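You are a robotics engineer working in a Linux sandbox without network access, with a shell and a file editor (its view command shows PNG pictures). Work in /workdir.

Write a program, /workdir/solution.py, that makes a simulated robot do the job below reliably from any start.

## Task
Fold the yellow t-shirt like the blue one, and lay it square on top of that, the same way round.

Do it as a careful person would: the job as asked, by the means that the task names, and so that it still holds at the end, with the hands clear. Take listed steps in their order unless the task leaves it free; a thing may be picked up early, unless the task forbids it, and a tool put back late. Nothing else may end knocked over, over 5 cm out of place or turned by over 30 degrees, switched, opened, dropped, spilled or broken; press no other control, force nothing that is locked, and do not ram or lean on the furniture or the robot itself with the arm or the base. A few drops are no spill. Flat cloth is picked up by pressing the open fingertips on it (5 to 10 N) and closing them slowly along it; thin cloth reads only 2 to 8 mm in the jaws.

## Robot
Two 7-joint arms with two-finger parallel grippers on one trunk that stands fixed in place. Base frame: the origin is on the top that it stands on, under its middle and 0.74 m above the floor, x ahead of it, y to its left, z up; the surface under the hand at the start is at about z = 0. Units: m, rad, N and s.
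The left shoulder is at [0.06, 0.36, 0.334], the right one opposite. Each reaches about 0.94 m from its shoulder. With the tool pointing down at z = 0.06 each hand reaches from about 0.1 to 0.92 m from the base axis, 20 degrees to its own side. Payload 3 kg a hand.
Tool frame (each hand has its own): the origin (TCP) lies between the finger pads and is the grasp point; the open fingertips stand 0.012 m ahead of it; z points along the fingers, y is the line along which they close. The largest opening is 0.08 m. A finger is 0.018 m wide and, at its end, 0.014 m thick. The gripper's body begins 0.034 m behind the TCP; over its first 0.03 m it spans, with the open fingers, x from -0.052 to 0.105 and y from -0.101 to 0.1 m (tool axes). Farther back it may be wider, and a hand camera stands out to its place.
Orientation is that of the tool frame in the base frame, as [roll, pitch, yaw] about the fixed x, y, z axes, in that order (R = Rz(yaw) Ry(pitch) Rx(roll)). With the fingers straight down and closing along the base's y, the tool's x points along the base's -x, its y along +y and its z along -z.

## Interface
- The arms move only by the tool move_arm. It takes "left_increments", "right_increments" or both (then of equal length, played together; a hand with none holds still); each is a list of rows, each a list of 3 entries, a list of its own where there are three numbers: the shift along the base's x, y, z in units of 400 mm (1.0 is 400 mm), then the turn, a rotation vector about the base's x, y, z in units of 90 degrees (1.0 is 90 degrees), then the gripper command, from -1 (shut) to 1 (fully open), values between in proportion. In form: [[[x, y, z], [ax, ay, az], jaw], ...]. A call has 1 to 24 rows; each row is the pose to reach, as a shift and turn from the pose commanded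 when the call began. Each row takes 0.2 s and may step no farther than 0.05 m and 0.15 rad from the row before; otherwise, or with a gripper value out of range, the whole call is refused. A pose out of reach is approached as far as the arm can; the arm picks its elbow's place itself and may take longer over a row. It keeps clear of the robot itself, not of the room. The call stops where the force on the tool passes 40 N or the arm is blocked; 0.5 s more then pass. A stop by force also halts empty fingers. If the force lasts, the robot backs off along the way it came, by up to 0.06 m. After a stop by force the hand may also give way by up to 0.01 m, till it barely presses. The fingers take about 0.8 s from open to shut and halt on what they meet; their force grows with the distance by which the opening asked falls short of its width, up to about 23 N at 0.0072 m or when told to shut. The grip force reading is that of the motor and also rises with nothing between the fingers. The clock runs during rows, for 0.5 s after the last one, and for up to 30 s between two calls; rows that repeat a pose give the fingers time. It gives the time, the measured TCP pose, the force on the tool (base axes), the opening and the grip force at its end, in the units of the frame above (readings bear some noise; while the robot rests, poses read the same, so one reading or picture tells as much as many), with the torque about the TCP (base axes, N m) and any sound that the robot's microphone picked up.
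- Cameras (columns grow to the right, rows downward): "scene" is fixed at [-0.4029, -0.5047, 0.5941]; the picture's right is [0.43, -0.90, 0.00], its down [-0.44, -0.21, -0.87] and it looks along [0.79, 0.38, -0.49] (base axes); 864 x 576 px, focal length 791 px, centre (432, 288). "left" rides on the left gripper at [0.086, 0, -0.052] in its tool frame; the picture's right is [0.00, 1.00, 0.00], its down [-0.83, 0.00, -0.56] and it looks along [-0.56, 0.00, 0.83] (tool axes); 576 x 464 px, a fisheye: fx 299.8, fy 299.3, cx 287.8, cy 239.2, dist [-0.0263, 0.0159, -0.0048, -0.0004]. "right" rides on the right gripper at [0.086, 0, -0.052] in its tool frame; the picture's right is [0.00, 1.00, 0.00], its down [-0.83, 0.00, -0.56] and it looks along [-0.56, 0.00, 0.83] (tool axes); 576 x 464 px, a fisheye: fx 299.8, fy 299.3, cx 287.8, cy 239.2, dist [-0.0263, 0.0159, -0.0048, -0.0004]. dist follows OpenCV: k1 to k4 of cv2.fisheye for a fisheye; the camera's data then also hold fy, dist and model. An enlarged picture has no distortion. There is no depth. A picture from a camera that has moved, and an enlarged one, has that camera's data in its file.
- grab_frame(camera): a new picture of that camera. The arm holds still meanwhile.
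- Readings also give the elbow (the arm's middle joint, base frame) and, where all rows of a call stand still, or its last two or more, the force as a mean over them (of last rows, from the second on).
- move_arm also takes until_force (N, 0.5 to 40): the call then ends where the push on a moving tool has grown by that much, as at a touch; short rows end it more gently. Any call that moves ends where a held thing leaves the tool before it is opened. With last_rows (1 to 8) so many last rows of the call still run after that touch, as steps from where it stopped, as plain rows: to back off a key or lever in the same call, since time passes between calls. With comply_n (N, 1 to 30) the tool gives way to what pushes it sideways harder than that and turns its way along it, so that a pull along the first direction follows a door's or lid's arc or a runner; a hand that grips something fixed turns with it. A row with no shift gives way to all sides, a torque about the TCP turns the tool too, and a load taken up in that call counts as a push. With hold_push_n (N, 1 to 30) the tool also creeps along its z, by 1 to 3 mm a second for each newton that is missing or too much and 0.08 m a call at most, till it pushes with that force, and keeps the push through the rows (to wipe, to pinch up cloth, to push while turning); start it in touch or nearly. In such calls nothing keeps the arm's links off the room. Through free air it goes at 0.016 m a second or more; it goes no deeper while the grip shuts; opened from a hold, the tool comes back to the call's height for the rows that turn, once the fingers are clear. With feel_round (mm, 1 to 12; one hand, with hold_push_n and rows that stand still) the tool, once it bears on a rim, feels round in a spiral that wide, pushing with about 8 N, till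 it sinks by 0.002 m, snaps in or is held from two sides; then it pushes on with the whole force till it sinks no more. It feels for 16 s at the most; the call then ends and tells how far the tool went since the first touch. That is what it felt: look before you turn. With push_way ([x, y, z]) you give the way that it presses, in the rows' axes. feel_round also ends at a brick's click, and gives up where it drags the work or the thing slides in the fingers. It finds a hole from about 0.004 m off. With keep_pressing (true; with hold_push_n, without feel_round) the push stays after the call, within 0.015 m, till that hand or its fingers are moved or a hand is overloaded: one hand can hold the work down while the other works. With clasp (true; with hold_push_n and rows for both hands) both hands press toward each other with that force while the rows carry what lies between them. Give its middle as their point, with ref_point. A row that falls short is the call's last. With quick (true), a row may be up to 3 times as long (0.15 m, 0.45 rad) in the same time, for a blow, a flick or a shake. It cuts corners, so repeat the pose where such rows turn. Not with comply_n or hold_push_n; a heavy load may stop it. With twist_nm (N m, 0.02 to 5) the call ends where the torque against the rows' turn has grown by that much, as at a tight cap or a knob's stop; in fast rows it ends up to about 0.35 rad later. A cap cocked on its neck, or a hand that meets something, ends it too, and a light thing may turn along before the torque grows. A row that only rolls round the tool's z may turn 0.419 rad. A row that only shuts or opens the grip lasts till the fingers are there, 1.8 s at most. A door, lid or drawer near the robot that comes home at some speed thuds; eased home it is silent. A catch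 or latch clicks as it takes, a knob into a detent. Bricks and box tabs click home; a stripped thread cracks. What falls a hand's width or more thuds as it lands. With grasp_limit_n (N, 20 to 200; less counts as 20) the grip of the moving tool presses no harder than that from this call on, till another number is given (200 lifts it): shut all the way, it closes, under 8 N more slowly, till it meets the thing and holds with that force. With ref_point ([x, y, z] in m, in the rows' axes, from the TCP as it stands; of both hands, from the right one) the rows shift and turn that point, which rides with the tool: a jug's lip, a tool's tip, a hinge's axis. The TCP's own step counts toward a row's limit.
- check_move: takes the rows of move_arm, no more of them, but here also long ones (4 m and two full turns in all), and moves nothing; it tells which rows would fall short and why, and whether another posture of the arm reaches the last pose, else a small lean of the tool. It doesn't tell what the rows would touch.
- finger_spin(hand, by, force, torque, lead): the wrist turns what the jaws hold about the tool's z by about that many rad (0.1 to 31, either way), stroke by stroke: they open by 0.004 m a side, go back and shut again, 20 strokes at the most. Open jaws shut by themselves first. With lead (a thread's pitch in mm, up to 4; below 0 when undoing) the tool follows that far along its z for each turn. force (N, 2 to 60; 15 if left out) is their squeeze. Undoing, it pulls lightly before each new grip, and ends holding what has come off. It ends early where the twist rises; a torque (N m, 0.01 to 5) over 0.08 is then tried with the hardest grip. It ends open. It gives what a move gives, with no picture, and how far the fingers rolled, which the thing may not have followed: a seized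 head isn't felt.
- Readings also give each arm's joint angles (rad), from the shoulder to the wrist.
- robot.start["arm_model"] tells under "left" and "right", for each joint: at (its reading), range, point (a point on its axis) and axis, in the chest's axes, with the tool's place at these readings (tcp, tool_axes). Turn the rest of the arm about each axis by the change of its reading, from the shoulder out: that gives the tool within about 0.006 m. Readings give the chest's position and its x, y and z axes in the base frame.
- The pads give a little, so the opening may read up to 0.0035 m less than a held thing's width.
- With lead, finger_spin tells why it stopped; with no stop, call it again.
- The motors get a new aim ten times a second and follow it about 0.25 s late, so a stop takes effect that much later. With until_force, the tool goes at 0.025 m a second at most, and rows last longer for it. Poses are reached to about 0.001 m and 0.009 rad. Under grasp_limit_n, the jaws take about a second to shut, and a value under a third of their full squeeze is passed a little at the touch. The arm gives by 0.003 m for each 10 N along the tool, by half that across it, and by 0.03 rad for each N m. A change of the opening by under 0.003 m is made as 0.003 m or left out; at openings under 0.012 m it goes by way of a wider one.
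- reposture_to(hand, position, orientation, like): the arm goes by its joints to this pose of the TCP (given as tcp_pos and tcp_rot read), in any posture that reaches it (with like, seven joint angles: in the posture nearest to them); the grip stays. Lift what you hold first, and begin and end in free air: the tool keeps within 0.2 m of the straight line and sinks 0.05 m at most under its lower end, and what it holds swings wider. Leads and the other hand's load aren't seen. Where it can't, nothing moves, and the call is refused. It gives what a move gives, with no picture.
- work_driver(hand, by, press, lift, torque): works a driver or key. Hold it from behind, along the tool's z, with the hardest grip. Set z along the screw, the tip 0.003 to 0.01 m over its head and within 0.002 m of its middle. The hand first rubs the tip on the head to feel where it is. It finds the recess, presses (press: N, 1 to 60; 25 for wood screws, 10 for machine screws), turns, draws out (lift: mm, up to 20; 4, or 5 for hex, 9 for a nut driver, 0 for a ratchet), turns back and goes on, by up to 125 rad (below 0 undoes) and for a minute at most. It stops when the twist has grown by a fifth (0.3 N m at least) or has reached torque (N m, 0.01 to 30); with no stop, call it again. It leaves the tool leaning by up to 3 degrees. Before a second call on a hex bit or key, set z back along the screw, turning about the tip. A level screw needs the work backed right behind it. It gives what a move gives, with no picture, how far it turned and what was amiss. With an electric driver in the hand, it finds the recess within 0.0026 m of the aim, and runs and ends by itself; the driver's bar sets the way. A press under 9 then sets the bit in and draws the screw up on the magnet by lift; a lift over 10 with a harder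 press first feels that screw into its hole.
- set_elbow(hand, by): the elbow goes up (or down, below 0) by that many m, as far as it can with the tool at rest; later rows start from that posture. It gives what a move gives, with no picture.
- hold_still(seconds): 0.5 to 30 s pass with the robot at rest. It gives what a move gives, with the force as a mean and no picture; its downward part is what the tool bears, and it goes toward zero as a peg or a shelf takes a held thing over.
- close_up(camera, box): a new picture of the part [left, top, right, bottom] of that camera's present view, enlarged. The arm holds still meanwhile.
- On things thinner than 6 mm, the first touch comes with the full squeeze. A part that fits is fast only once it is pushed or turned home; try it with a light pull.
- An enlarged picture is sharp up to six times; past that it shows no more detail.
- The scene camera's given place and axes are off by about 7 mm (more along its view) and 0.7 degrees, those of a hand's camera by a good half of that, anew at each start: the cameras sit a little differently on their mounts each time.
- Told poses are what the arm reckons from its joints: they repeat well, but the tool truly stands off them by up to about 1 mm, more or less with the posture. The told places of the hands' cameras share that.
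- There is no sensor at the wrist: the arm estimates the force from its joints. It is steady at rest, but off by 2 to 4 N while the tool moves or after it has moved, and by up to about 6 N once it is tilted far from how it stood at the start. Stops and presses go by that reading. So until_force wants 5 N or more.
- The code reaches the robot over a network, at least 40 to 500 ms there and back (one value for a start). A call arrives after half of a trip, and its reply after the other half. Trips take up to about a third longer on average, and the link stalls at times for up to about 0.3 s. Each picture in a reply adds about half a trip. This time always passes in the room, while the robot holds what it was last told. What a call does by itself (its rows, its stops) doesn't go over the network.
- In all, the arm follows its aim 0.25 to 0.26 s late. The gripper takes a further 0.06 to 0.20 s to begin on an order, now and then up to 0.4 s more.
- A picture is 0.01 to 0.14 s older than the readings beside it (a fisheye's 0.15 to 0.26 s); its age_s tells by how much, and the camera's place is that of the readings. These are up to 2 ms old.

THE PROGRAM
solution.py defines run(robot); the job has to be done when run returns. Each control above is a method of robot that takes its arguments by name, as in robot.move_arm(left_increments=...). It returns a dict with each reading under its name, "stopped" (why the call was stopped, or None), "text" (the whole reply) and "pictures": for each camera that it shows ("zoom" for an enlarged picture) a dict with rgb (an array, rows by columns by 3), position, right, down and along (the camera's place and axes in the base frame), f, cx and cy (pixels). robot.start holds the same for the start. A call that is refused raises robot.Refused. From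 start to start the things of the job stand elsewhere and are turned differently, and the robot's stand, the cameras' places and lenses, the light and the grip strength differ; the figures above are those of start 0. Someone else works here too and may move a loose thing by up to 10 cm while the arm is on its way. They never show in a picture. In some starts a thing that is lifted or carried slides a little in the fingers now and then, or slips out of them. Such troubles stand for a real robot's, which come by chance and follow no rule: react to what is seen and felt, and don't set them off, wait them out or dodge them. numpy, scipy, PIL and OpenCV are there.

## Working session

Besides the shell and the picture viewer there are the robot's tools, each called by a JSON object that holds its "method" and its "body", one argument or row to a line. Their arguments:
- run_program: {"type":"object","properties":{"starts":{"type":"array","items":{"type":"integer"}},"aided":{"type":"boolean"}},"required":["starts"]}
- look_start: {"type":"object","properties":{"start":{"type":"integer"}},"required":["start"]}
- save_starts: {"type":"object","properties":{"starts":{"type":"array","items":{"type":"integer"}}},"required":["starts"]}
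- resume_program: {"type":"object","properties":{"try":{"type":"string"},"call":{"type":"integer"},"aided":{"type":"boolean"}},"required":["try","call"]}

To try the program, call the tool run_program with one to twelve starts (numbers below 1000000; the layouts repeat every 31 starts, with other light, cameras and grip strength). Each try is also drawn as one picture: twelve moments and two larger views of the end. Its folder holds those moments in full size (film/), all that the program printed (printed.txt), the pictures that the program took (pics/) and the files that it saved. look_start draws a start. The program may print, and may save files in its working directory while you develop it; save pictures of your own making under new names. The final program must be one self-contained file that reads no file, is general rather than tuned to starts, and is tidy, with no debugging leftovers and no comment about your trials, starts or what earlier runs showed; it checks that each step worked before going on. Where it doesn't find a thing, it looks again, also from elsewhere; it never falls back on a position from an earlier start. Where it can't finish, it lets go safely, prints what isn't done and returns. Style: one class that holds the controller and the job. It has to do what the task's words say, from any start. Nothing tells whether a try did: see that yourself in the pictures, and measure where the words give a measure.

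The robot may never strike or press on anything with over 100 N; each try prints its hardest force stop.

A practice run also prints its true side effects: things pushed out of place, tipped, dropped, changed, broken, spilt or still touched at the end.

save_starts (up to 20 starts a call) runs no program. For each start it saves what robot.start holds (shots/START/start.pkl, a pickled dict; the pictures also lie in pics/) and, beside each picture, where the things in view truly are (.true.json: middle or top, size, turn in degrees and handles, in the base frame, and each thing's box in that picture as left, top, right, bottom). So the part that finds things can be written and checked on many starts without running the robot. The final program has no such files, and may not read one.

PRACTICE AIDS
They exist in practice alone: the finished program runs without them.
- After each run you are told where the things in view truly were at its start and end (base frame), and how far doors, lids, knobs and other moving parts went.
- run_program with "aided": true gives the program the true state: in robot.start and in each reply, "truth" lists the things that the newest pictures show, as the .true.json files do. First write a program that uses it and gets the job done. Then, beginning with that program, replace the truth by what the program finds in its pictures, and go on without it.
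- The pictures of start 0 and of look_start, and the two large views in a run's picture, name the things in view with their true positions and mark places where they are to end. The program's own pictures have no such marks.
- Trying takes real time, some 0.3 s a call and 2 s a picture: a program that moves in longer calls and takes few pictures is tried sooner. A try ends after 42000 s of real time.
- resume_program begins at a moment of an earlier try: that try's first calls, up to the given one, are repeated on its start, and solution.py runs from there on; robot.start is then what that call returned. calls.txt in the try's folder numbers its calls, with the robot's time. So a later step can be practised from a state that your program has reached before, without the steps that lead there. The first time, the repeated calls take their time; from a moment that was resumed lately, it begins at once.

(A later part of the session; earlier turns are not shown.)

```bash
cd /workdir && cat src/25_shirt.py src/30_cloth.py
```

```text
    # ----------------------------------------------------------- reading shapes

    @staticmethod
    def outline(mask):
        """The points round a patch, in order and about 4 mm apart."""
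        contour = max(cv2.findContours(mask.astype(np.uint8), cv2.RETR_EXTERNAL, cv2.CHAIN_APPROX_NONE)[0], key=len)
        return MAP[contour[::2, 0, 1], contour[::2, 0, 0]]

    @staticmethod
    def tip_of(mask, way):
        """The point of a patch that lies farthest along a way, and the way in which the patch points there."""
        points = MAP[mask]
        tip = points[np.argmax(points @ way)]
        return tip, unit(tip - points[np.linalg.norm(points - tip, axis=1) < 0.05].mean(0))

    @staticmethod
    def distances(points, corners):
        """From each point to the nearest side of a polygon."""
        sides = np.roll(corners, -1, 0) - corners
        offsets = points[:, None] - corners
        share = np.clip((offsets * sides).sum(2) / ((sides * sides).sum(1) + 1e-12), 0, 1)
        return np.linalg.norm(offsets - share[..., None] * sides, axis=2).min(1)

    @staticmethod
    def far_sleeve(far_pit, swing, sleeve):
        """The outline, as depth and side, from the far armpit round the sleeve and along the collar."""
        shoulder, armpit = SHOULDER_SEAM + [0, far_pit - ARMPIT[1]], np.array([ARMPIT[0], far_pit])
        cuff = [root + sleeve * axes_of(swing) @ edge for root, edge in zip((armpit, shoulder), SLEEVE_EDGES)]
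        return [armpit, *cuff, shoulder, *COLLAR]

    def fit_outline(self, mask, outline, guesses, leeway):
        """The outline(*shape), lying across in front of the robot with its neck either way, that best matches a patch.

        Each guess is a usual shape and how far it lies turned."""
        rim, leeway = self.outline(mask)[::2], np.array(leeway)
        outside = ndimage.distance_transform_edt(~mask) * CELL
        model = outline(*guesses[0][0])
        counts = np.ceil(np.linalg.norm(np.roll(model, -1, 0) - model, axis=1) / 0.03).astype(int)

        def frame(angle, side):
            return axes_of(angle).T * [[1], [side]]

        def placed(values, side):
            corners = values[:2] + outline(*values[3:]) @ frame(values[2], side)
            return corners, self.spread(np.vstack([corners, corners[:1]]), counts)

        def misses(values, side, usual):
            corners, marks = placed(values, side)
            back = ndimage.map_coordinates(outside, ((marks - MAP[0, 0]) / CELL).T, order=1, mode="nearest")
            strain = (values[3:] - usual) / leeway
            return np.r_[self.distances(rim, corners), back, 0.005 * strain * (1 + strain ** 2)]

        fits = []
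        for (usual, slant), side, turn, shift in product(guesses, (1, -1), (-0.25, 0.0, 0.25), (0.0, 0.02)):
            start = np.r_[0, 0, turn - side * (np.pi / 2 + slant), usual]
            start[:2] = rim.mean(0) - placed(start, side)[1].mean(0) + [shift, 0]
            fits.append((least_squares(misses, start, args=(side, usual), loss="soft_l1", f_scale=0.003, max_nfev=15,
                                       x_scale=np.r_[0.02, 0.02, 0.1, leeway]), side))
        fit, side = min(fits, key=lambda f: f[0].cost)
        self.trace("fits", costs=np.array([1e3 * min(f.cost for f, s in fits if s == k) for k in (1, -1)]))
        return Lie(fit.x[:2], frame(fit.x[2], side), fit.x[3:], placed(fit.x, side)[0],
                   np.sqrt(np.sum(fit.fun ** 2) / len(rim)))

    def fit_slanting(self, mask):
        """The shirt lying doubled along the line from its far hem corner to its near cuff or shoulder."""
        def outline(hem_depth, hem_side, end_depth, end_side, swing, sleeve, flap_turn, flap):
            hem, end = np.array([hem_depth, hem_side]), np.array([end_depth, end_side])
            other_hem = hem + flap * along(2 * heading(end - hem) + np.pi / 2 + flap_turn)
            return np.array([hem, *self.far_sleeve(ARMPIT[1], swing, sleeve),
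                             (0.036, max(0.75 * end_side, -SHOULDER_SEAM[1])), end, hem, other_hem, end])

        guesses = [((LENGTH - 0.01, ARMPIT[1], *end, 0.0, 1.0, 0.0, 0.28), slant)
                   for end, slant in (((0.1, -0.23), 0.87), ((0.03, -0.14), 0.65))]
        return self.fit_outline(mask, outline, guesses, (0.02, 0.025, 0.03, 0.035, 0.2, 0.12, 0.15, 0.02))

    def fit_flat(self, mask):
        """The shirt lying flat with its near side folded in."""
        def outline(near_top, near_hem, far_pit, far_hem, near_length, far_length, swing, sleeve):
            shoulder = np.interp(near_top, (COLLAR[0, 1], SHOULDER_SEAM[1]), (COLLAR[0, 0], SHOULDER_SEAM[0]))
            return np.array([(near_length, -near_hem), (far_length, far_hem), *self.far_sleeve(far_pit, swing, sleeve),
                             (shoulder, -near_top)])

        return self.fit_outline(mask, outline, [((0.095, 0.095, ARMPIT[1], ARMPIT[1], LENGTH, LENGTH, 0.0, 0.9), 0.0)],
                                (0.03, 0.05, 0.015, 0.045, 0.03, 0.03, 0.25, 0.5))

    def neckline(self, picture, collar, frame, height, arc=(-1.25, 1.25)):
        """How clearly the deep front neckline shows at a collar whose depth and side run along frame's rows."""
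        grid = np.stack(np.meshgrid(np.arange(-0.03, 0.13, 0.001), np.arange(-0.1, 0.1, 0.001), indexing="ij"), 2)
        image = self.sample(picture, np.dstack([collar + grid @ frame, np.full(grid.shape[:2], height)]))
        brightness = np.log(image.astype(np.float32).mean(2) + 4)
        dd, dn, nn = (ndimage.gaussian_filter(brightness, 2.0, order) for order in ((2, 0), (1, 1), (0, 2)))
        shifts = np.stack(np.meshgrid(np.arange(-20, 21), np.arange(-20, 21)), 2).reshape(-1, 1, 2)
        angles = np.linspace(*arc, 40)
        scores = []
        for deep, wide in NECKLINE:
            line = np.column_stack([0.012 + (deep - 0.012) * np.cos(angles), wide * np.sin(angles)])
            d, n = (normal := np.array([wide * np.cos(angles), (deep - 0.012) * np.sin(angles)])) / np.hypot(*normal)
            cells = tuple(np.moveaxis(np.round((line - grid[0, 0]) / 0.001).astype(int) + shifts, 2, 0))
            scores.append(np.clip(d * d * dd[cells] + 2 * d * n * dn[cells] + n * n * nn[cells], -0.004, 0.004).mean(1))
        score = np.mean(scores, 0) / 0.004
        return score.max(), shifts[np.argmax(score), 0] * 0.001

    def fit_box(self, mask, collar):
        """The rectangle that best matches a folded shirt whose collar end has about that heading."""
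        rim = self.outline(mask)
        angle = np.radians(cv2.minAreaRect(rim.astype(np.float32))[2])
        angle = collar + (angle - collar + np.pi / 4) % (np.pi / 2) - np.pi / 4
        spans = np.ptp(np.percentile(MAP[mask] @ axes_of(angle), [2, 98], axis=0), axis=0)
        fit = least_squares(lambda v: self.beyond(Box(v[:2], *v[2:]), rim), np.r_[MAP[mask].mean(0), angle, spans],
                            loss="soft_l1", f_scale=0.003, x_scale=[1, 1, 10, 1, 1])
        return Box(fit.x[:2], *fit.x[2:])

    @staticmethod
    def beyond(box, points):
        """How far points lie outside a rectangle; below zero inside."""
        return (np.abs((points - box.middle) @ axes_of(box.heading)) - [box.length / 2, box.width / 2]).max(-1)

    @staticmethod
    def rim_of(box):
        """The corners and the sides' middles of a rectangle, in order."""
        shares = np.array([[1, 1], [0, 1], [-1, 1], [-1, 0], [-1, -1], [0, -1], [1, -1], [1, 0]]) / 2
        return box.middle + shares * [box.length, box.width] @ axes_of(box.heading).T

    # ------------------------------------------------------------ hands at work

    def at(self, hand, place, height, yaw=None, tilt=0.0, opening=None):
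        """A pose for a hand; yaw and opening stay as they are unless given."""
        now = self.pose[hand]
        return np.array([*place[:2], height, now[3] if yaw is None else yaw, tilt, 0.0,
                         now[6] if opening is None else opening])

    def go(self, route, stiffness, step=0.045):
        """Plan and follow a route whose poses have the same stiffness for both hands."""
        self.follow(self.clear([(route, stiffness)]), step)

    def clear(self, options, detour=False, easy=1.2):
        """The planned form of the first easy one of some routes, or else of the easiest."""
        least, best = np.inf, None
        for route, stiffness in options:
            cost, eased = self.plan(route, {h: stiffness for h in route}, detour)
            if cost < least:
                least, best = cost, eased
            if least < easy * len(route) ** 2:
                break
        if best is None:
            raise NoWay("no clear way for the arms")
        return best

    def reach(self, hand, place):
        """How awkward a place on the table is for a hand: 0 where it is neither too near nor too far."""
        radius = np.linalg.norm(np.asarray(place) - self.shoulder(hand), axis=-1)
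        crowding = 0.24 - np.linalg.norm(np.asarray(place) - self.shoulder(OTHER[hand]), axis=-1)
        return np.maximum(0, np.maximum.reduce([0.33 - radius, radius - 0.77, crowding]))

    def between(self, hand, first, last):
        """A pose halfway between two, turned much like the lower one, that keeps away from the hand's shoulder."""
        pose = (first + last) / 2
        pose[3] += 0.35 * (last[3] - first[3]) * np.sign(first[2] - last[2])
        arm = pose[:2] - self.shoulder(hand)
        pose[:2] += unit(arm) * max(0, 0.4 - np.linalg.norm(arm))
        return pose

    def park(self, over=None):
        """Raise both hands to look down, each at its half of the table or one of them at a place; gives that hand."""
        low, high = self.walls[2:] + [0.16, -0.16]
        places, near = {h: (0.38, 0.34 * SIDE[h]) for h in HANDS}, None
        if over is not None:
            near = HANDS[int(over[1] < np.clip(0, low + 0.42, high - 0.42))]
            places[near] = (np.clip(over[0] + 0.03, 0.36, 0.42), np.clip(over[1], low, high))
            places[OTHER[near]] = (0.38, -SIDE[near] * max(0.34, 0.42 - SIDE[near] * over[1]))
        route = {}
        for h, pose in self.pose.items():
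            risen = np.r_[pose[:2], max(pose[2], min(pose[2] + 0.05, 0.14)), pose[3:]]
            end = self.at(h, places[h], 0.52, yaw=0.0, tilt=0.35, opening=0.08)
            if np.abs(end - pose).max() > 0.025:
                route[h] = [risen, self.between(h, risen, end), end]
        stiffness = [HOLDING, LOOSE, AIMING]
        options = [(route, stiffness)]
        if len(route) == 2:
            options += [({h: poses[:1] * 2 + poses[1:] if h == late else poses + poses[-1:] for h, poses in route.items()},
                         [HOLDING, LOOSE, LOOSE, AIMING]) for late in HANDS]
        if route:
            self.follow(self.clear(options))
        for h in HANDS:
            if abs(self.state[h + "_joint angles"][2]) > 0.5:
                self.straighten(h, self.pose[h])
        return near

    def straighten(self, hand, pose):
        """Go to a pose by the joints, with the elbow upright."""
        turn = heading(pose[:2] - self.shoulder(hand)) * -SIDE[hand]
        orientation = Rotation.from_matrix(tool_axes(pose[3:6])).as_euler("xyz")
        try:
            self.read(self.robot.reposture_to(hand=hand, position=pose[:3].tolist(), orientation=orientation.tolist(),
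                                              like=[turn, -0.4, 0, 2.0, 0, 2.0, turn]))
        except self.robot.Refused:
            pass

    def approach(self, options, sliding=False, easy=1.2):
        """The route for the best of some options, each of them the hands' grips and ways onward (x, y, z, turn)."""
        routes = []
        for grips, ways in options:
            route = {}
            for h, grip in grips.items():
                yaw = heading(grip.out) + np.pi / 2
                route[h] = [np.array([*grip.place, height, yaw, 0.0, grip.roll, grip.gap])
                            for height in (max(grip.level, PILE_TOP) + 0.05, grip.level + TIP + 0.004)]
                route[h] += [self.at(h, row, row[2], yaw + row[3], opening=grip.gap * sliding) for row in ways.get(h, ())]
            routes.append((route, [LOOSE, HOLDING, PINCHING] + [PINCHING if sliding else HOLDING] * (len(route[h]) - 2)))
        try:
            return self.clear(routes, True, easy)
        except NoWay:
            if any(self.holds(h) for h in HANDS):
                raise
            self.park()
            return self.clear(routes, True, easy)

    def press(self, route, push=7.0):
        """Go down an approach, and lower the open fingertips till they bear on the cloth."""
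        self.follow({h: poses[:2] for h, poses in route.items()})
        idle = {h: self.state[h + "_ft_force"][2] for h in route}
        shares = np.linspace(0, 1, 7)[1:, None]
        goals = {h: poses[2] + [0, 0, 0.002, 0, 0, 0, 0] for h, poses in route.items()}
        touched = self.send({h: self.pose[h] + shares * (goals[h] - self.pose[h]) for h in route}, until_force=8)["stopped"]
        if max(self.pose[h][2] - goals[h][2] for h in route) > 0.016:
            raise Trouble("something stands under a hand")
        drops = {h: 0.001 if touched else 0.0048 for h in route}
        for _ in range(6):
            stopped = self.send({h: self.pose[h] - np.outer([0.6, 1.0], drop * np.eye(7)[2])
                                 for h, drop in drops.items()})["stopped"]
            pushes = {h: self.state[h + "_ft_force"][2] - idle[h] for h in route}
            self.trace("press", z=np.array([self.pose[h][2] for h in route]) * 1000, push=np.array(list(pushes.values())))
            drops = {h: np.clip((push - now) * 0.0003, -0.003, 0.002) for h, now in pushes.items()
                     if not 0.6 * push <= now <= 1.7 * push}
            if stopped or not drops:
                return

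    def either_hand(self, grip, way):
        """The options for one hand's work, the hand that reaches better first."""
        places = np.vstack([grip.place, way[:, :2]])
        hands = sorted(HANDS, key=lambda h: self.reach(h, places).max() - 0.02 * SIDE[h] * places[:, 1].mean())
        return [({h: grip}, {h: way}) for h in hands]

    def take(self, *options, easy=1.2):
        """Pinch the cloth as in the best of the options; gives the poses of the ways onward."""
        route = self.approach(options, easy=easy)
        grips = next(grips for grips, _ in options if grips.keys() == route.keys()
                     and all(np.allclose(grips[h].place, route[h][1, :2]) for h in grips))
        self.press(route)
        rows, steps = {}, int(max(grip.gap for grip in grips.values()) / 0.009)
        for h, grip in grips.items():
            rows[h] = np.tile(self.pose[h], (steps + 2, 1))
            rows[h][:, 6] = np.r_[np.linspace(grip.gap, 0.0125, steps + 1)[1:], 0, 0]
            shares = np.minimum(1 - rows[h][:, 6] / grip.gap, 0.85)
            rows[h][:, :2] -= np.outer(shares * (grip.gap / 2 if grip.anchored else 0.003), grip.out)
        if self.send(rows)["stopped"]:
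            self.release(grips, 0.0)
        self.trace("pinched")
        if not all(self.holds(h) for h in grips):
            raise Trouble("a pinch came up empty")
        return {h: poses[3:] for h, poses in route.items()}

    def slide(self, box, goal, level, push):
        """Set a hand's open fingertips on the folded shirt, and slide and turn it from where it lies to a goal."""
        turn, options = wrap(goal.heading - box.heading), []
        for h, shift in product(HANDS, (0.0, 0.025, 0.05, -0.03)):
            offset = shift * unit((box.middle + goal.middle) / 2 - self.shoulder(h))
            way = np.array([(*(box.middle + share * (goal.middle - box.middle) + axes_of((share - 0.5) * turn) @ offset),
                             level + TIP + 0.002, share * turn) for share in np.linspace(0, 1, 4)])
            arm = min(way[:, :2] - self.shoulder(h), key=np.linalg.norm)
            grip = Grip(way[0, :2], along(heading(arm) + (np.pi - turn) / 2), 0.08, level)
            options.append((self.reach(h, way[:, :2]).max() + 0.3 * abs(shift), {h: grip}, {h: way[1:]}))
        route = self.approach([option[1:] for option in sorted(options, key=lambda option: option[0])[:5]], sliding=True)
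        self.press(route, push)
        for h, poses in route.items():
            poses[:, 2] = self.pose[h][2]
            self.follow({h: poses[3:]}, 0.022)
        self.trace("state")
        self.shirt_at = goal.middle

    def holds(self, hand):
        return self.opening[hand] == 0 and 0.0008 < self.state[hand + "_width"] < 0.025

    def release(self, hands, opening=0.04):
        self.send({h: np.r_[self.pose[h][:6], opening][None] for h in hands})

    @staticmethod
    def and_off(way):
        """A way with one more row, 4 cm on and 3 cm up, for the hand to leave by."""
        way = np.array(way)
        return np.vstack([way, way[-1] + [*(0.04 * unit(way[-1, :2] - way[-3, :2])), 0.03, 0]])

    def put(self, route, step=0.025):
        """Follow a route, and open the jaws on its last leg, so that the pinched edge falls forward."""
        self.follow({h: poses[:-1] for h, poses in route.items()}, step)
        shares = np.tile([0, 0, 0.1, 0.45, 0.8, 1.0], (7, 1)).T
        shares[:, 2] **= 3
        rows = {h: self.pose[h] + shares * np.clip(poses[-1] - poses[-2], -0.15, 0.15) for h, poses in route.items()}
        self.send({h: np.column_stack([poses[:, :6], np.full(len(poses), 0.025)]) for h, poses in rows.items()})

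    def let_go(self):
        """Bring whatever hangs from the hands down to the table, and open them."""
        high = sorted((h for h in HANDS if self.holds(h) and self.pose[h][2] > 0.1), key=lambda h: abs(self.pose[h][1]))
        for h in HANDS:
            if self.opening[h] < 0.02 and h not in high[:1]:
                self.release([h])
        for h in high[:1]:
            spot = self.free_spot()
            try:
                self.go({h: [self.at(h, spot, max(self.pose[h][2], 0.3)), self.at(h, spot - [0.04, 0], 0.08)]}, [LOOSE] * 2)
            except Trouble:
                pass
            self.shirt_at = self.pose[h][:2]
            self.release([h])

    def free_spot(self):
        """A free place on the table that both hands reach well."""
        spots = np.column_stack([np.full(41, 0.38), np.linspace(-0.2, 0.2, 41)])
        return spots[np.argmax(np.minimum(self.room_at(spots), 0.15) - 0.2 * np.abs(spots[:, 1]))]

    def stretch(self):
        """Draw the hands apart till the cloth between them is taut; gives their distance without the stretch."""
        hand = min(HANDS, key=lambda h: abs(self.pose[h][1]))
        way = unit(self.pose[hand][:3] - self.pose[OTHER[hand]][:3])
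        reply = self.send({hand: self.pose[hand] + np.outer(np.arange(1, 9) * 0.02, np.r_[way, 0, 0, 0, 0])},
                          until_force=5)
        self.trace("state", span=np.linalg.norm(self.pose["left"][:3] - self.pose["right"][:3]))
        if not (reply["stopped"] and all(self.holds(h) for h in HANDS)):
            raise Trouble("the cloth did not come taut")
        return 0.92 * np.linalg.norm(self.pose["left"][:3] - self.pose["right"][:3])

    def find_spot(self, span, trail, cloth, wanted):
        """Where to lay cloth held by two hands: their middle and the heading in which it trails away from them.

        cloth lists its points as distance outward and to the left, and how far each may lie past the table's edge;
        wanted lists those that both hands should reach."""
        x, y, angle = (g.ravel() for g in np.meshgrid(np.arange(0.15, 0.4, 0.01), np.arange(-0.6, 0.6, 0.01),
                                                      np.arange(-0.3, 0.31, 0.05)))
        out = along(angle).T

        def place(outward, left):
            return np.column_stack([x, y]) + outward * out + left * left_of(out)

        cost = 0.04 * angle ** 2 + 0.01 * np.abs(y) - 0.1 * np.minimum(x, 0.3)
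        far, right, left = self.table
        for outward, aside, overhang in cloth:
            points = place(outward, aside)
            cost += np.maximum(0, 0.035 - self.room_at(points))
            cost += np.maximum(0, points[:, 0] - min(far + overhang, self.walls[1] - 0.05))
        for h in HANDS:
            end, start = (place(outward, SIDE[h] * span / 2) for outward in (0.02, trail))
            near, wide = (np.linalg.norm(points - self.shoulder(h), axis=1) for points in (end, start))
            cost += 0.3 * self.reach(h, end) + np.maximum(0, 0.25 - near) + 0.5 * np.maximum(0, wide - 0.74)
            cost += np.maximum(0, start[:, 0] - self.walls[1] + 0.06)
            cost += 2 * np.maximum(0, np.maximum(end[:, 1] - left, right - end[:, 1]) + 0.09)
            cost += sum(0.4 * self.reach(h, place(*point)) for point in wanted)
        best = np.argmin(cost)
        self.trace("spot", x=x[best], y=y[best], angle=angle[best], cost=cost[best])
        return Spot(np.array([x[best], y[best]]), angle[best], cost[best])

    def laying(self, spot, span, depth, turn):
        """The hands' way, as rows of x, y, z, turn, that hangs cloth free and trails it onto the table at a spot."""
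        way = {}
        for h in HANDS:
            end = spot.middle + axes_of(spot.heading) @ [0, SIDE[h] * span / 2]
            first = min(depth + 0.04, (self.walls[1] - 0.06 - end[0]) / np.cos(spot.heading))
            stations = [(first - 0.02, depth + 0.07), (first, depth + 0.015), (0.85 * first, 0.8 * depth), (0.05, 0.04),
                        (0.02, 0.018)]
            way[h] = [(*(end + outward * along(spot.heading)), height, turn) for outward, height in stations]
        return way

    def lay(self, spot, span, depth):
        """Lay down what the two hands hold, and let go."""
        turn = wrap(spot.heading + np.pi / 2 - heading(self.pose["left"][:2] - self.pose["right"][:2]))
        way = self.laying(spot, span, depth, turn)
        route = {h: [self.at(h, row, row[2], self.pose[h][3] + row[3]) for row in way[h]] for h in HANDS}
        route = self.clear([(route, [stiffness] * 5) for stiffness in (HOLDING, LOOSE)])
        self.follow({h: poses[:1] for h, poses in route.items()}, 0.04)
        self.trace("hanging")
        self.follow({h: poses[1:] for h, poses in route.items()}, 0.03)
        self.release(route)
```

```bash
cd /workdir && cat src/40_job.py
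```

```text
    # ---------------------------------------------------------------- looking

    def survey(self):
        """Find the pile and the shirt, from other places too if need be, and map the table."""
        for over in (None, (0.4, 0.1), (0.3, 0.55), (0.3, -0.55)):
            self.park(over)
            pictures = {h: self.photo(h) for h in HANDS}
            shirt = self.yellow(np.where(MAP[..., 1:] > 0, *(self.top_view(pictures[h], 0.01) for h in HANDS)))
            piles = [(abs(pile.middle[1] - self.pose[h][1]), pile) for h in HANDS if (pile := self.find_pile(pictures[h]))]
            if piles:
                self.pile = min(piles, key=lambda found: found[0])[1]
            if shirt.any() and (piles or self.pile and self.beyond(self.pile, MAP[shirt]).min() < 0):
                self.shirt_at = MAP[shirt].mean(0)
                self.map_table(pictures)
                self.trace("survey", table=self.table, walls=self.walls, pile=np.hstack(self.pile), shirt=self.shirt_at)
                return
        raise Trouble("the yellow shirt or the blue one is not to be seen")

    def close_look(self, place):
        """A sharp picture from above a place."""
        hand = self.park(place)
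        self.trace("look", hand=hand)
        return self.robot.close_up(camera=hand, box=[108, 20, 468, 380])["pictures"]["zoom"]

    def look(self, height=0.004):
        """A sharp picture of the shirt, and its patch on the map."""
        for _ in range(3):
            picture, expected = self.close_look(self.shirt_at), self.shirt_at
            view = self.top_view(picture, height)
            mask = self.yellow(view)
            self.trace("view", view=view)
            if not mask.any():
                self.survey()
                continue
            self.shirt_at = MAP[mask].mean(0)
            if np.linalg.norm(self.shirt_at - expected) < 0.1:
                return picture, mask
        raise Trouble("the shirt is not to be seen whole")

    def within(self, mask, point, inset):
        """The point of a patch nearest to one given that lies inset from its rim and clear of the table's edge."""
        points = MAP[(ndimage.distance_transform_edt(mask) * CELL >= inset) & (MAP[..., 0] < self.table[0] - 0.025)]
        if not len(points):
            raise Trouble("no part of the shirt lies where it can be pinched")
        return points[np.argmin(np.linalg.norm(points - point, axis=1))]

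    def corner_near(self, mask, point, way):
        """The shirt's corner that points that way near a point."""
        near = mask & (np.linalg.norm(MAP - point, axis=2) < 0.045) & (MAP[..., 0] < self.table[0])
        return self.tip_of(near, way)[0] if near.any() else point

    # ------------------------------------------------------------ spreading out

    def hang_length(self, hand):
        """How far the shirt hangs below a hand, as the other hand's camera sees it."""
        picture, top = self.photo(OTHER[hand]), self.pose[hand][:3]
        across = np.r_[left_of(unit(top[:2] - picture["position"][:2])), 0]
        drop, aside = np.meshgrid(np.arange(0, top[2] + 0.03, CELL), np.arange(-0.2, 0.2, CELL), indexing="ij")
        mask = self.yellow(self.sample(picture, top + aside[..., None] * across - drop[..., None] * [0, 0, 1]))
        if not mask.any():
            raise Trouble("the shirt does not hang from the hand")
        return min(drop[mask].max(), 0.5)

    def take_lowest(self, hand):
        """Let the shirt hang from a hand, trail its lowest end onto the table and pinch that with the other hand."""
        other, side, spot = OTHER[hand], SIDE[hand], self.free_spot()
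        held, idle = self.pose[hand], self.pose[other]
        watch = self.at(other, spot + [0.02, -side * 0.3], 0.34, side * np.pi / 2, tilt=-0.3, opening=0.08)
        aside = self.at(other, (max(idle[0], 0.36), -side * max(-side * idle[1], -side * watch[1])), max(idle[2], 0.32))
        yaw = np.clip(held[3] * -side, 0.0, 2.0) * -side
        self.go({hand: [self.at(hand, 0.7 * held[:2] + 0.3 * spot, max(0.3, held[2])), self.at(hand, spot, 0.55, yaw)],
                 other: [aside, watch]}, [LOOSE, HOLDING])
        length = self.hang_length(hand)
        self.trace("state", length=length)
        self.go({hand: [self.at(hand, spot, min(length + 0.02, 0.54)),
                        self.at(hand, spot + [0.03, side * 0.25], max(length - 0.21, 0.1))],
                 other: [self.at(other, spot + [0.02, -side * 0.26], 0.32, tilt=0.0),
                         self.at(other, spot + [0.02, -side * 0.07], 0.24, tilt=0.25)]}, [LOOSE, HOLDING], 0.035)
        view = self.top_view(self.photo(other), 0.004)
        mask = self.yellow(view) & (np.linalg.norm(MAP - spot, axis=2) < 0.2)
        if not mask.any():
            raise Trouble("the shirt's end did not reach the table")
        tip, out = self.tip_of(mask, [0, -side])
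        self.trace("tip", view=view, points=[tip])
        self.take(({other: Grip(tip - 0.018 * out, left_of(out), 0.04, anchored=False)}, {}))
        return length

    def hand_over_hand(self, hand, from_corner):
        """Work on to a cuff and the opposite hem corner, and lay the shirt down from those."""
        for turn in range(6):
            if self.take_lowest(hand) > 0.42 and (turn or from_corner):
                middle = 1.5 * self.free_spot()[1]
                self.go({h: [self.at(h, self.pose[h], 0.15 + self.pose[h][2] / 2),
                             self.at(h, (0.42, middle + SIDE[h] * 0.2), 0.37)] for h in HANDS}, [LOOSE, HOLDING])
                span = self.stretch()
                if span > 0.43:
                    cloth = [(0, left, 0) for left in np.linspace(-span, span, 5) / 2]
                    spot = self.find_spot(span, 0.29, cloth + [(0.23, -0.1, -0.03), (0.23, 0.1, -0.03)], [(0.26, 0)])
                    self.lay(spot, span - 0.01, 0.26)
                    self.shirt_at = spot.middle + 0.1 * along(spot.heading)
                    return
            self.release([hand], 0.07)
            hand = OTHER[hand]
        raise Trouble("the shirt does not come to hang by its corners")

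    def shake_out(self):
        """Pick the shirt up by any end and get it by two opposite corners."""
        self.survey()
        _, mask = self.look(0.012)
        neck = min((1, -1), key=lambda neck: self.side_spot(neck).cost)
        inside = self.beyond(self.pile, MAP)
        if (mask & (inside < -0.05)).any():
            place = self.within(mask, self.pile.middle, 0.005)
            grips = [Grip(place, along(self.pile.heading + turn), 0.05, PILE_TOP + 0.006, False) for turn in (0, 1.57)]
        else:
            tips = (self.tip_of(mask & (inside > 0.02), along(angle)) for angle in np.arange(0, 6.2, 0.5))
            grips = [Grip(self.within(mask, tip - 0.02 * out, 0.005), left_of(out), 0.05, 0.002, False) for tip, out in tips]

        def cost(option):
            hand, grip = option
            return (self.reach(hand, grip.place) + max(0, 0.06 - self.room_at(grip.place)[0]) - 0.02 * neck * SIDE[hand]
                    + max(0, grip.place[0] - self.table[0] + 0.05) + 0.01 * self.chance.random())

        taken = self.take(*(({hand: grip}, {}) for hand, grip in sorted(product(HANDS, grips), key=cost)[:6]))
        self.hand_over_hand(*taken, from_corner=False)

    def side_spot(self, neck):
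        """The spot for the shirt laid down from one side, with its neck to the left (1) or right (-1)."""
        cloth = [(outward, neck * left, -0.03) for outward in (0, 0.245) for left in (-0.197, -0.09, 0.02, 0.12, 0.22)]
        return self.find_spot(0.37, 0.335, cloth + [(0.335, neck * 0.118, 0.03)], [(0.015, neck * 0.19)])

    def turn_over(self, shoulder, hem):
        """Lift the shirt by a shoulder and the hem on that side, and trail it down with that side nearest."""
        neck = np.sign(shoulder.place[1] - hem.place[1])
        grips = dict(zip(HANDS, (shoulder, hem)[::int(neck)]))
        spot = self.side_spot(neck)
        apart = grips["left"].place - grips["right"].place
        turn = wrap(spot.heading + np.pi / 2 - heading(apart))
        way = self.laying(spot, min(np.linalg.norm(apart), 0.34), 0.34, turn)
        for h in HANDS:
            way[h].insert(0, (*(0.6 * grips[h].place + 0.4 * np.array(way[h][0][:2])), 0.2, 0.4 * turn))
        self.follow({h: poses[:2] for h, poses in self.take((grips, way)).items()})
        span = self.stretch()
        if not 0.33 < span < 0.42:
            raise Mess("the hands do not hold one side of the shirt")
        self.lay(spot, span, 0.34)
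        self.shirt_at = spot.middle + 0.13 * along(spot.heading)

    def shoulder_grip(self, lie, mask):
        return Grip(self.within(mask, lie.collar + [0.05, 0.11] @ lie.frame, 0.012), lie.frame[1], 0.04, anchored=False)

    def open_out(self):
        """From the slanting lie, lift the far shoulder and its hem corner; the neck is to end where both hands reach it."""
        for _ in range(3):
            self.survey()
            _, mask = self.look()
            lie = self.fit_slanting(mask)
            self.trace("slanting", shape=lie.shape, error=lie.error, lines=[lie.corners])
            if lie.error > 0.011:
                break
            tip, out = self.tip_of(mask, unit(lie.corners[0] - lie.corners[-1]))
            hem = Grip(tip - 0.013 * out, left_of(out), 0.04, anchored=False)
            neck = np.sign(lie.collar[1] - tip[1])
            if self.side_spot(neck).cost < self.side_spot(-neck).cost + 0.02:
                self.turn_over(self.shoulder_grip(lie, mask), hem)
                return
            hand = HANDS[int(neck < 0)]
            self.take(({hand: hem}, {}))
            self.hand_over_hand(hand, from_corner=True)
        raise Mess("the shirt does not lie spread between its corners")

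    def lay_flat(self):
        """Turn the shirt over till it lies flat on its face with the near side folded in; gives how it lies."""
        for _ in range(6):
            picture, mask = self.look()
            lie = self.fit_flat(mask)
            front = self.neckline(picture, lie.collar, lie.frame, 0.004, (0.3, 1.45))[0]
            near_top, near_hem, far_pit, far_hem, near_length, far_length, _, _ = lie.shape
            self.trace("lie", shape=lie.shape, error=lie.error, front=front, lines=[lie.corners])
            if lie.error > 0.016 or near_top + far_pit < 0.17:
                break
            clean = lie.error < 0.006 and min(near_length, far_length) > 0.385
            if clean and front < 0.5 and 0.075 < near_top < 0.112 and 0.2 < near_hem + far_hem < 0.27:
                return lie, mask
            shoulder, out = self.shoulder_grip(lie, mask), unit(lie.corners[1] - lie.corners[0])
            corner = self.corner_near(mask, lie.corners[1], out + lie.frame[0])
            hem = self.within(mask, corner - 0.048 * out - 0.014 * lie.frame[0], 0.011)
            self.trace("grips", points=[shoulder.place, hem])
            self.turn_over(shoulder, Grip(hem, out, 0.04, anchored=False))
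        raise Mess("the shirt does not come to lie flat")

    # ------------------------------------------------------------------ folding

    def fold_side(self):
        """With the shirt flat on its face, fold the far hem corner and sleeve in to the blue shirt's width."""
        lie, mask = self.lay_flat()
        down = unit(lie.corners[0] - lie.corners[-1])
        out = left_of(down) * np.sign(lie.frame[1] @ left_of(down))
        top = lie.collar + [0.03, np.clip(WIDTHS[0] - lie.shape[0], 0.097, 0.11)] @ lie.frame
        crease = unit(lie.corners[0] + WIDTHS[1] * out - top)
        out = unit(out - (out @ crease) * crease)
        corner = self.corner_near(mask, lie.corners[1], out + down)
        pair = [Grip(self.within(mask, lie.corners[4], 0.016), out, 0.032),
                Grip(self.within(mask, corner - 0.009 * out - 0.014 * down, 0.006), out, 0.032)]
        grips, way = dict(zip(HANDS, sorted(pair, key=lambda grip: -grip.place[1]))), {}
        for h, grip in grips.items():
            held = grip.place - grip.gap / 2 * out
            radius = (held - top) @ out
            height = 0.028 if grip is pair[0] else 0.022
            way[h] = self.and_off([(*(held - (radius * (1 - c) + 0.006 * (c < 0)) * out), height + s * max(radius, 0.02), 0)
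                                   for c, s in ((0.55, 0.55), (0.0, 0.9), (-0.65, 0.55), (-1.0, 0.0))])
        self.trace("fold", points=[g.place for g in pair], lines=[[top, top + 0.4 * crease]])
        self.put(self.take((grips, way)))
        self.collar = heading(-down)

    def tuck_in(self):
        """Fold in what still sticks out at the strip's sides; gives the strip and its patch."""
        for _ in range(4):
            _, mask = self.look(0.006)
            strip = self.fit_box(mask, self.collar)
            rim, across = self.outline(mask), along(strip.heading + np.pi / 2)
            aside = (rim - strip.middle) @ across
            tip, over = rim[np.argmax(np.abs(aside))], np.abs(aside).max() - strip.width / 2
            self.trace("strip", box=np.hstack(strip), over=over, lines=[self.rim_of(strip)])
            if not (0.38 < strip.length < 0.45 and 0.155 < strip.width < 0.21):
                break
            if over < 0.015:
                return strip, mask
            out = across * np.sign((tip - strip.middle) @ across)
            grip = Grip(self.within(mask, tip - 0.007 * out, 0.006), out, 0.026)
            held = grip.place - 0.013 * out
            travel = (held - strip.middle) @ out - strip.width / 2 + np.clip(1.7 * over, 0.04, 0.09)
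            way = self.and_off([(*(held - share * travel * out), 0.033 + rise * travel, 0)
                                for share, rise in ((0.15, 0.2), (0.45, 0.35), (0.8, 0.2), (1.0, 0.0))])
            self.put(self.take(*self.either_hand(grip, way)))
        raise Mess("the shirt's sides are not folded in neatly")

    def fold_places(self):
        """Middles and levels for the fold, best first: on the pile, a little off it for an arm's sake, on the table."""
        near = HANDS[int(self.pile.middle[1] < 0)]
        away = unit(self.pile.middle - self.shoulder(near))
        middles = np.column_stack([np.full(25, 0.38), np.linspace(-0.24, 0.24, 25)])
        rooms = [self.room_at(self.rim_of(self.pile._replace(middle=middle))).min() for middle in middles]
        free = middles[np.argmax(np.minimum(rooms, 0.06) - 0.05 * np.abs(middles[:, 1] - 0.2 * self.pile.middle[1]))]
        shifts = (0.0, 0.025) if np.linalg.norm(self.pile.middle - self.shoulder(OTHER[near])) < 0.94 else ()
        return [(self.pile.middle + shift * away, PILE_TOP + 0.002) for shift in shifts] + [(free, 0.0)]

    def doubling(self, start, collar, half, above, below, middle, level):
        """A hand's way that lifts the strip by a shoulder, turns its front to the fold's side, trails it down hem
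        first and doubles it back.

        The hand is half to the left of start, above from the collar's tips and below from the hem."""
        turn = wrap(self.pile.heading + np.pi - collar)
        free = np.array([0.4, np.clip(middle[1], -0.08, 0.08)])
        way = [(*(start + share * (free - start) + half * along(collar + np.pi / 2 + part * turn)), height, part * turn)
               for share, height, part in ((0, 0.1, 0), (0.25, 0.42, 0), (0.65, 0.49, 0.5), (1, 0.5, 0.9))]
        top = COLLAR_END + FOLD_END - above
        hem = 2 * top + BEND - below
        stations = [(hem, below + 0.05), (hem, below + 0.005), (hem + 0.05, below - 0.03), (top + 0.02, top + 0.01),
                    (top - 0.05, 0.85 * top), (0.06, 0.085), (0.015, 0.035), (0.0, 0.018)]
        return self.and_off(way + [(*(middle + axes_of(self.pile.heading) @ [COLLAR_END - above - back, -half]),
                                    level + TIP + height, turn) for back, height in stations])

    def fold_in_half(self):
        """Pinch the strip's shoulders and lay it down doubled, on the pile if both hands reach that."""
        self.pile = self.find_pile(self.close_look(self.pile.middle)) or self.pile
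        strip, mask = self.tuck_in()
        axes = axes_of(strip.heading)
        depth, side = (MAP[mask] @ axes).T
        hem, collar = np.percentile(depth, [1, 99.8])
        lines = np.percentile(side[np.abs(depth - collar + 0.06) < 0.015], [1, 99]) + [0.014, -0.014]
        ends = np.array([depth[np.abs(side - line) < 0.006].max() for line in lines])
        inner = ends.min() - 0.025
        hands = HANDS[::int(np.sign(np.cos(self.pile.heading)))]
        grips = {h: Grip(axes @ [inner + gap / 2, line], axes[:, 0], gap, 0.002, roll=0.1)
                 for h, line, gap in zip(hands, lines, ends - inner + 0.008)}
        ways = [{h: self.doubling(axes @ [inner, lines.mean()], strip.heading, half, collar - inner, inner - hem, *place)
                 for h, half in zip(hands, lines - lines.mean())} for place in self.fold_places()]
        self.trace("half", length=collar - hem, top=collar - inner, ends=collar - ends, span=np.ptp(lines), points=[g.place for g in grips.values()])
        route = self.take(*((grips, way) for way in ways), easy=8.0)
        self.collar = self.pile.heading
        self.shirt_at = np.mean([route[h][-2, :2] for h in HANDS], 0) - (COLLAR_END - collar + inner) * along(self.collar)
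        self.trace("folding", off=self.shirt_at - self.pile.middle, pile=np.hstack(self.pile), end=np.array([route[h][-2, 3:6] for h in HANDS]).ravel())
        self.follow({h: poses[:4] for h, poses in route.items()}, 0.035)
        self.trace("film")
        self.follow({h: poses[4:5] for h, poses in route.items()}, 0.025)
        self.robot.hold_still(seconds=0.5)
        self.trace("film")
        if not all(self.holds(h) for h in HANDS):
            raise Mess("a shoulder slipped from the fingers")
        self.follow({h: poses[5:8] for h, poses in route.items()}, 0.022)
        self.trace("film")
        self.put({h: poses[8:] for h, poses in route.items()}, 0.022)

    # ----------------------------------------------------------------- stacking

    def inspect(self, level):
        """The folded shirt and its patch, having seen that it is neat and shows its collar."""
        picture, mask = self.look(level + 0.012)
        box = self.fit_box(mask, self.collar)
        self.collar = box.heading
        frame = -axes_of(box.heading).T
        front, offset = self.neckline(picture, box.middle - (box.length / 2 + 0.008) * frame[0], frame, level + 0.018)
        over, fill = self.beyond(box, self.outline(mask)).max(), mask.sum() * CELL ** 2 / (box.length * box.width)
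        self.trace("packet", box=np.hstack(box), front=front, offset=offset, over=over, fill=fill, lines=[self.rim_of(box), self.rim_of(self.pile)])
        if not (0.17 < box.length < 0.26 and 0.15 < box.width < 0.23 and over < 0.04):
            raise Mess("the shirt is not folded neatly")
        return box, mask

    def find_stage(self, box):
        """The best place beside the pile for the folded shirt to lie with a corner of its fold toward the pile."""
        found = []
        for side, bearing in product((1, -1), np.arange(0, 2 * np.pi, 0.06)):
            corner, way = np.array([-box.length, side * box.width]) / 2, along(bearing)
            ray = self.pile.middle - np.outer(np.arange(0.1, 0.3, 0.004), way)
            start = ray[np.argmax(self.beyond(self.pile, ray) > 0.05)]
            stage = box._replace(middle=start - np.linalg.norm(corner) * way, heading=bearing - heading(corner))
            turn = wrap(stage.heading - box.heading)
            rims = np.vstack([self.rim_of(box._replace(middle=box.middle + share * (stage.middle - box.middle),
                                                       heading=box.heading + share * turn)) for share in (0.4, 0.7, 1)])
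            cost = 0.1 * abs(wrap(stage.heading - self.pile.heading)) + 10 * max(0, 0.025 - self.room_at(rims).min())
            cost += 2 * np.max([0, 0.06 - rims[:, 0].min(), rims[:, 0].max() - self.table[0],
                                self.table[1] - rims[:, 1].min(), rims[:, 1].max() - self.table[2]])
            cost += 0.5 * min(self.reach(h, stage.middle) for h in HANDS) + 2 * max(0, 0.2 - np.linalg.norm(stage.middle))
            cost += 0.5 * min(self.reach(h, start) + self.reach(h, self.pile.middle + 0.11 * way) for h in HANDS)
            found.append((cost, stage))
        cost, stage = min(found, key=lambda option: option[0])
        self.trace("stages", best=np.array([[cost, *stage.middle, wrap(stage.heading - self.pile.heading)]]))
        return stage

    def climb(self, box, mask):
        """Draw the folded shirt onto the pile by the nearest corner of its fold."""
        corner = min(self.rim_of(box)[2:5:2], key=lambda point: np.linalg.norm(point - self.pile.middle))
        out = unit(corner - box.middle)
        tip = self.corner_near(mask, corner, out)
        grip = Grip(tip - 0.014 * out, out, 0.04, 0.003)
        held, onward = grip.place - 0.017 * out, unit(self.pile.middle - tip)
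        end = self.pile.middle + (np.linalg.norm(held - box.middle) + 0.003) * onward
        turn = wrap(heading(onward) - heading(out))
        way = self.and_off([(*(held + 0.012 * onward), 0.06, 0), (*(held + 0.055 * onward), 0.085, turn),
                            (*self.pile.middle, 0.078, turn), (*end, 0.066, turn)])
        self.put(self.take(*self.either_hand(grip, way)), 0.022)
        self.shirt_at = self.pile.middle

    def stack(self):
        """Slide the folded shirt up to the pile and draw it on, corner first, unless it lies there."""
        if self.beyond(self.pile, self.shirt_at) < 0:
            return
        self.survey()
        box, mask = self.inspect(0.0)
        for _ in range(3):
            stage = self.find_stage(box)
            self.slide(box, stage, 0.003, 7.0)
            self.collar = stage.heading
            self.pile = self.find_pile(self.close_look(self.pile.middle)) or self.pile
            box, mask = self.inspect(0.0)
            self.trace("staged", pile=np.hstack(self.pile), off=box.middle - stage.middle, turn=wrap(box.heading - stage.heading))
            gap = self.beyond(self.pile, self.rim_of(box)).min()
            if np.linalg.norm(box.middle - stage.middle) < 0.04 and abs(wrap(box.heading - stage.heading)) < 0.25 and gap > 0.025:
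                self.climb(box, mask)
                return
        raise Trouble("the shirt does not come to lie beside the pile")

    def square_up(self):
        """Slide and turn the shirt on the pile till their edges agree."""
        for _ in range(5):
            box, _ = self.inspect(PILE_TOP)
            shift, turn = self.pile.middle - box.middle, wrap(self.pile.heading - box.heading)
            self.trace("square", shift=shift, turn=turn)
            if np.linalg.norm(shift) > 0.09:
                raise Mess("the shirt is not on the pile")
            if np.linalg.norm(shift) < 0.014 and abs(turn) < 0.08:
                return
            self.slide(box, box._replace(middle=box.middle + shift + np.clip(0.6 * shift, -0.008, 0.008),
                                         heading=box.heading + turn + np.clip(turn, -0.2, 0.2)), PILE_TOP + 0.006, 4.5)
            self.collar = box.heading + 0.8 * turn
        raise Trouble("the shirt does not lie square on the pile")

    # ------------------------------------------------------------------ the job

    def work(self, rounds=4):
        """Go through the steps; one that fails is tried again, and a shirt out of shape is begun anew."""
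        steps = (self.shake_out, self.open_out, self.fold_side, self.fold_in_half, self.stack, self.square_up)
        done = failures = 0
        while done < len(steps):
            try:
                steps[done]()
                done, failures = done + 1, 0
            except (Trouble, self.robot.Refused) as trouble:
                self.trace("state", "TROUBLE", steps[done].__name__, trouble)
                self.let_go()
                failures += 1
                if isinstance(trouble, Mess) or failures > 2:
                    rounds -= 1
                    if not rounds:
                        print(f"Not done: the yellow shirt is not folded and laid on the blue one ({trouble}).")
                        return
                    done = failures = 0
        print("Done: the yellow shirt lies folded on the blue one.")
```

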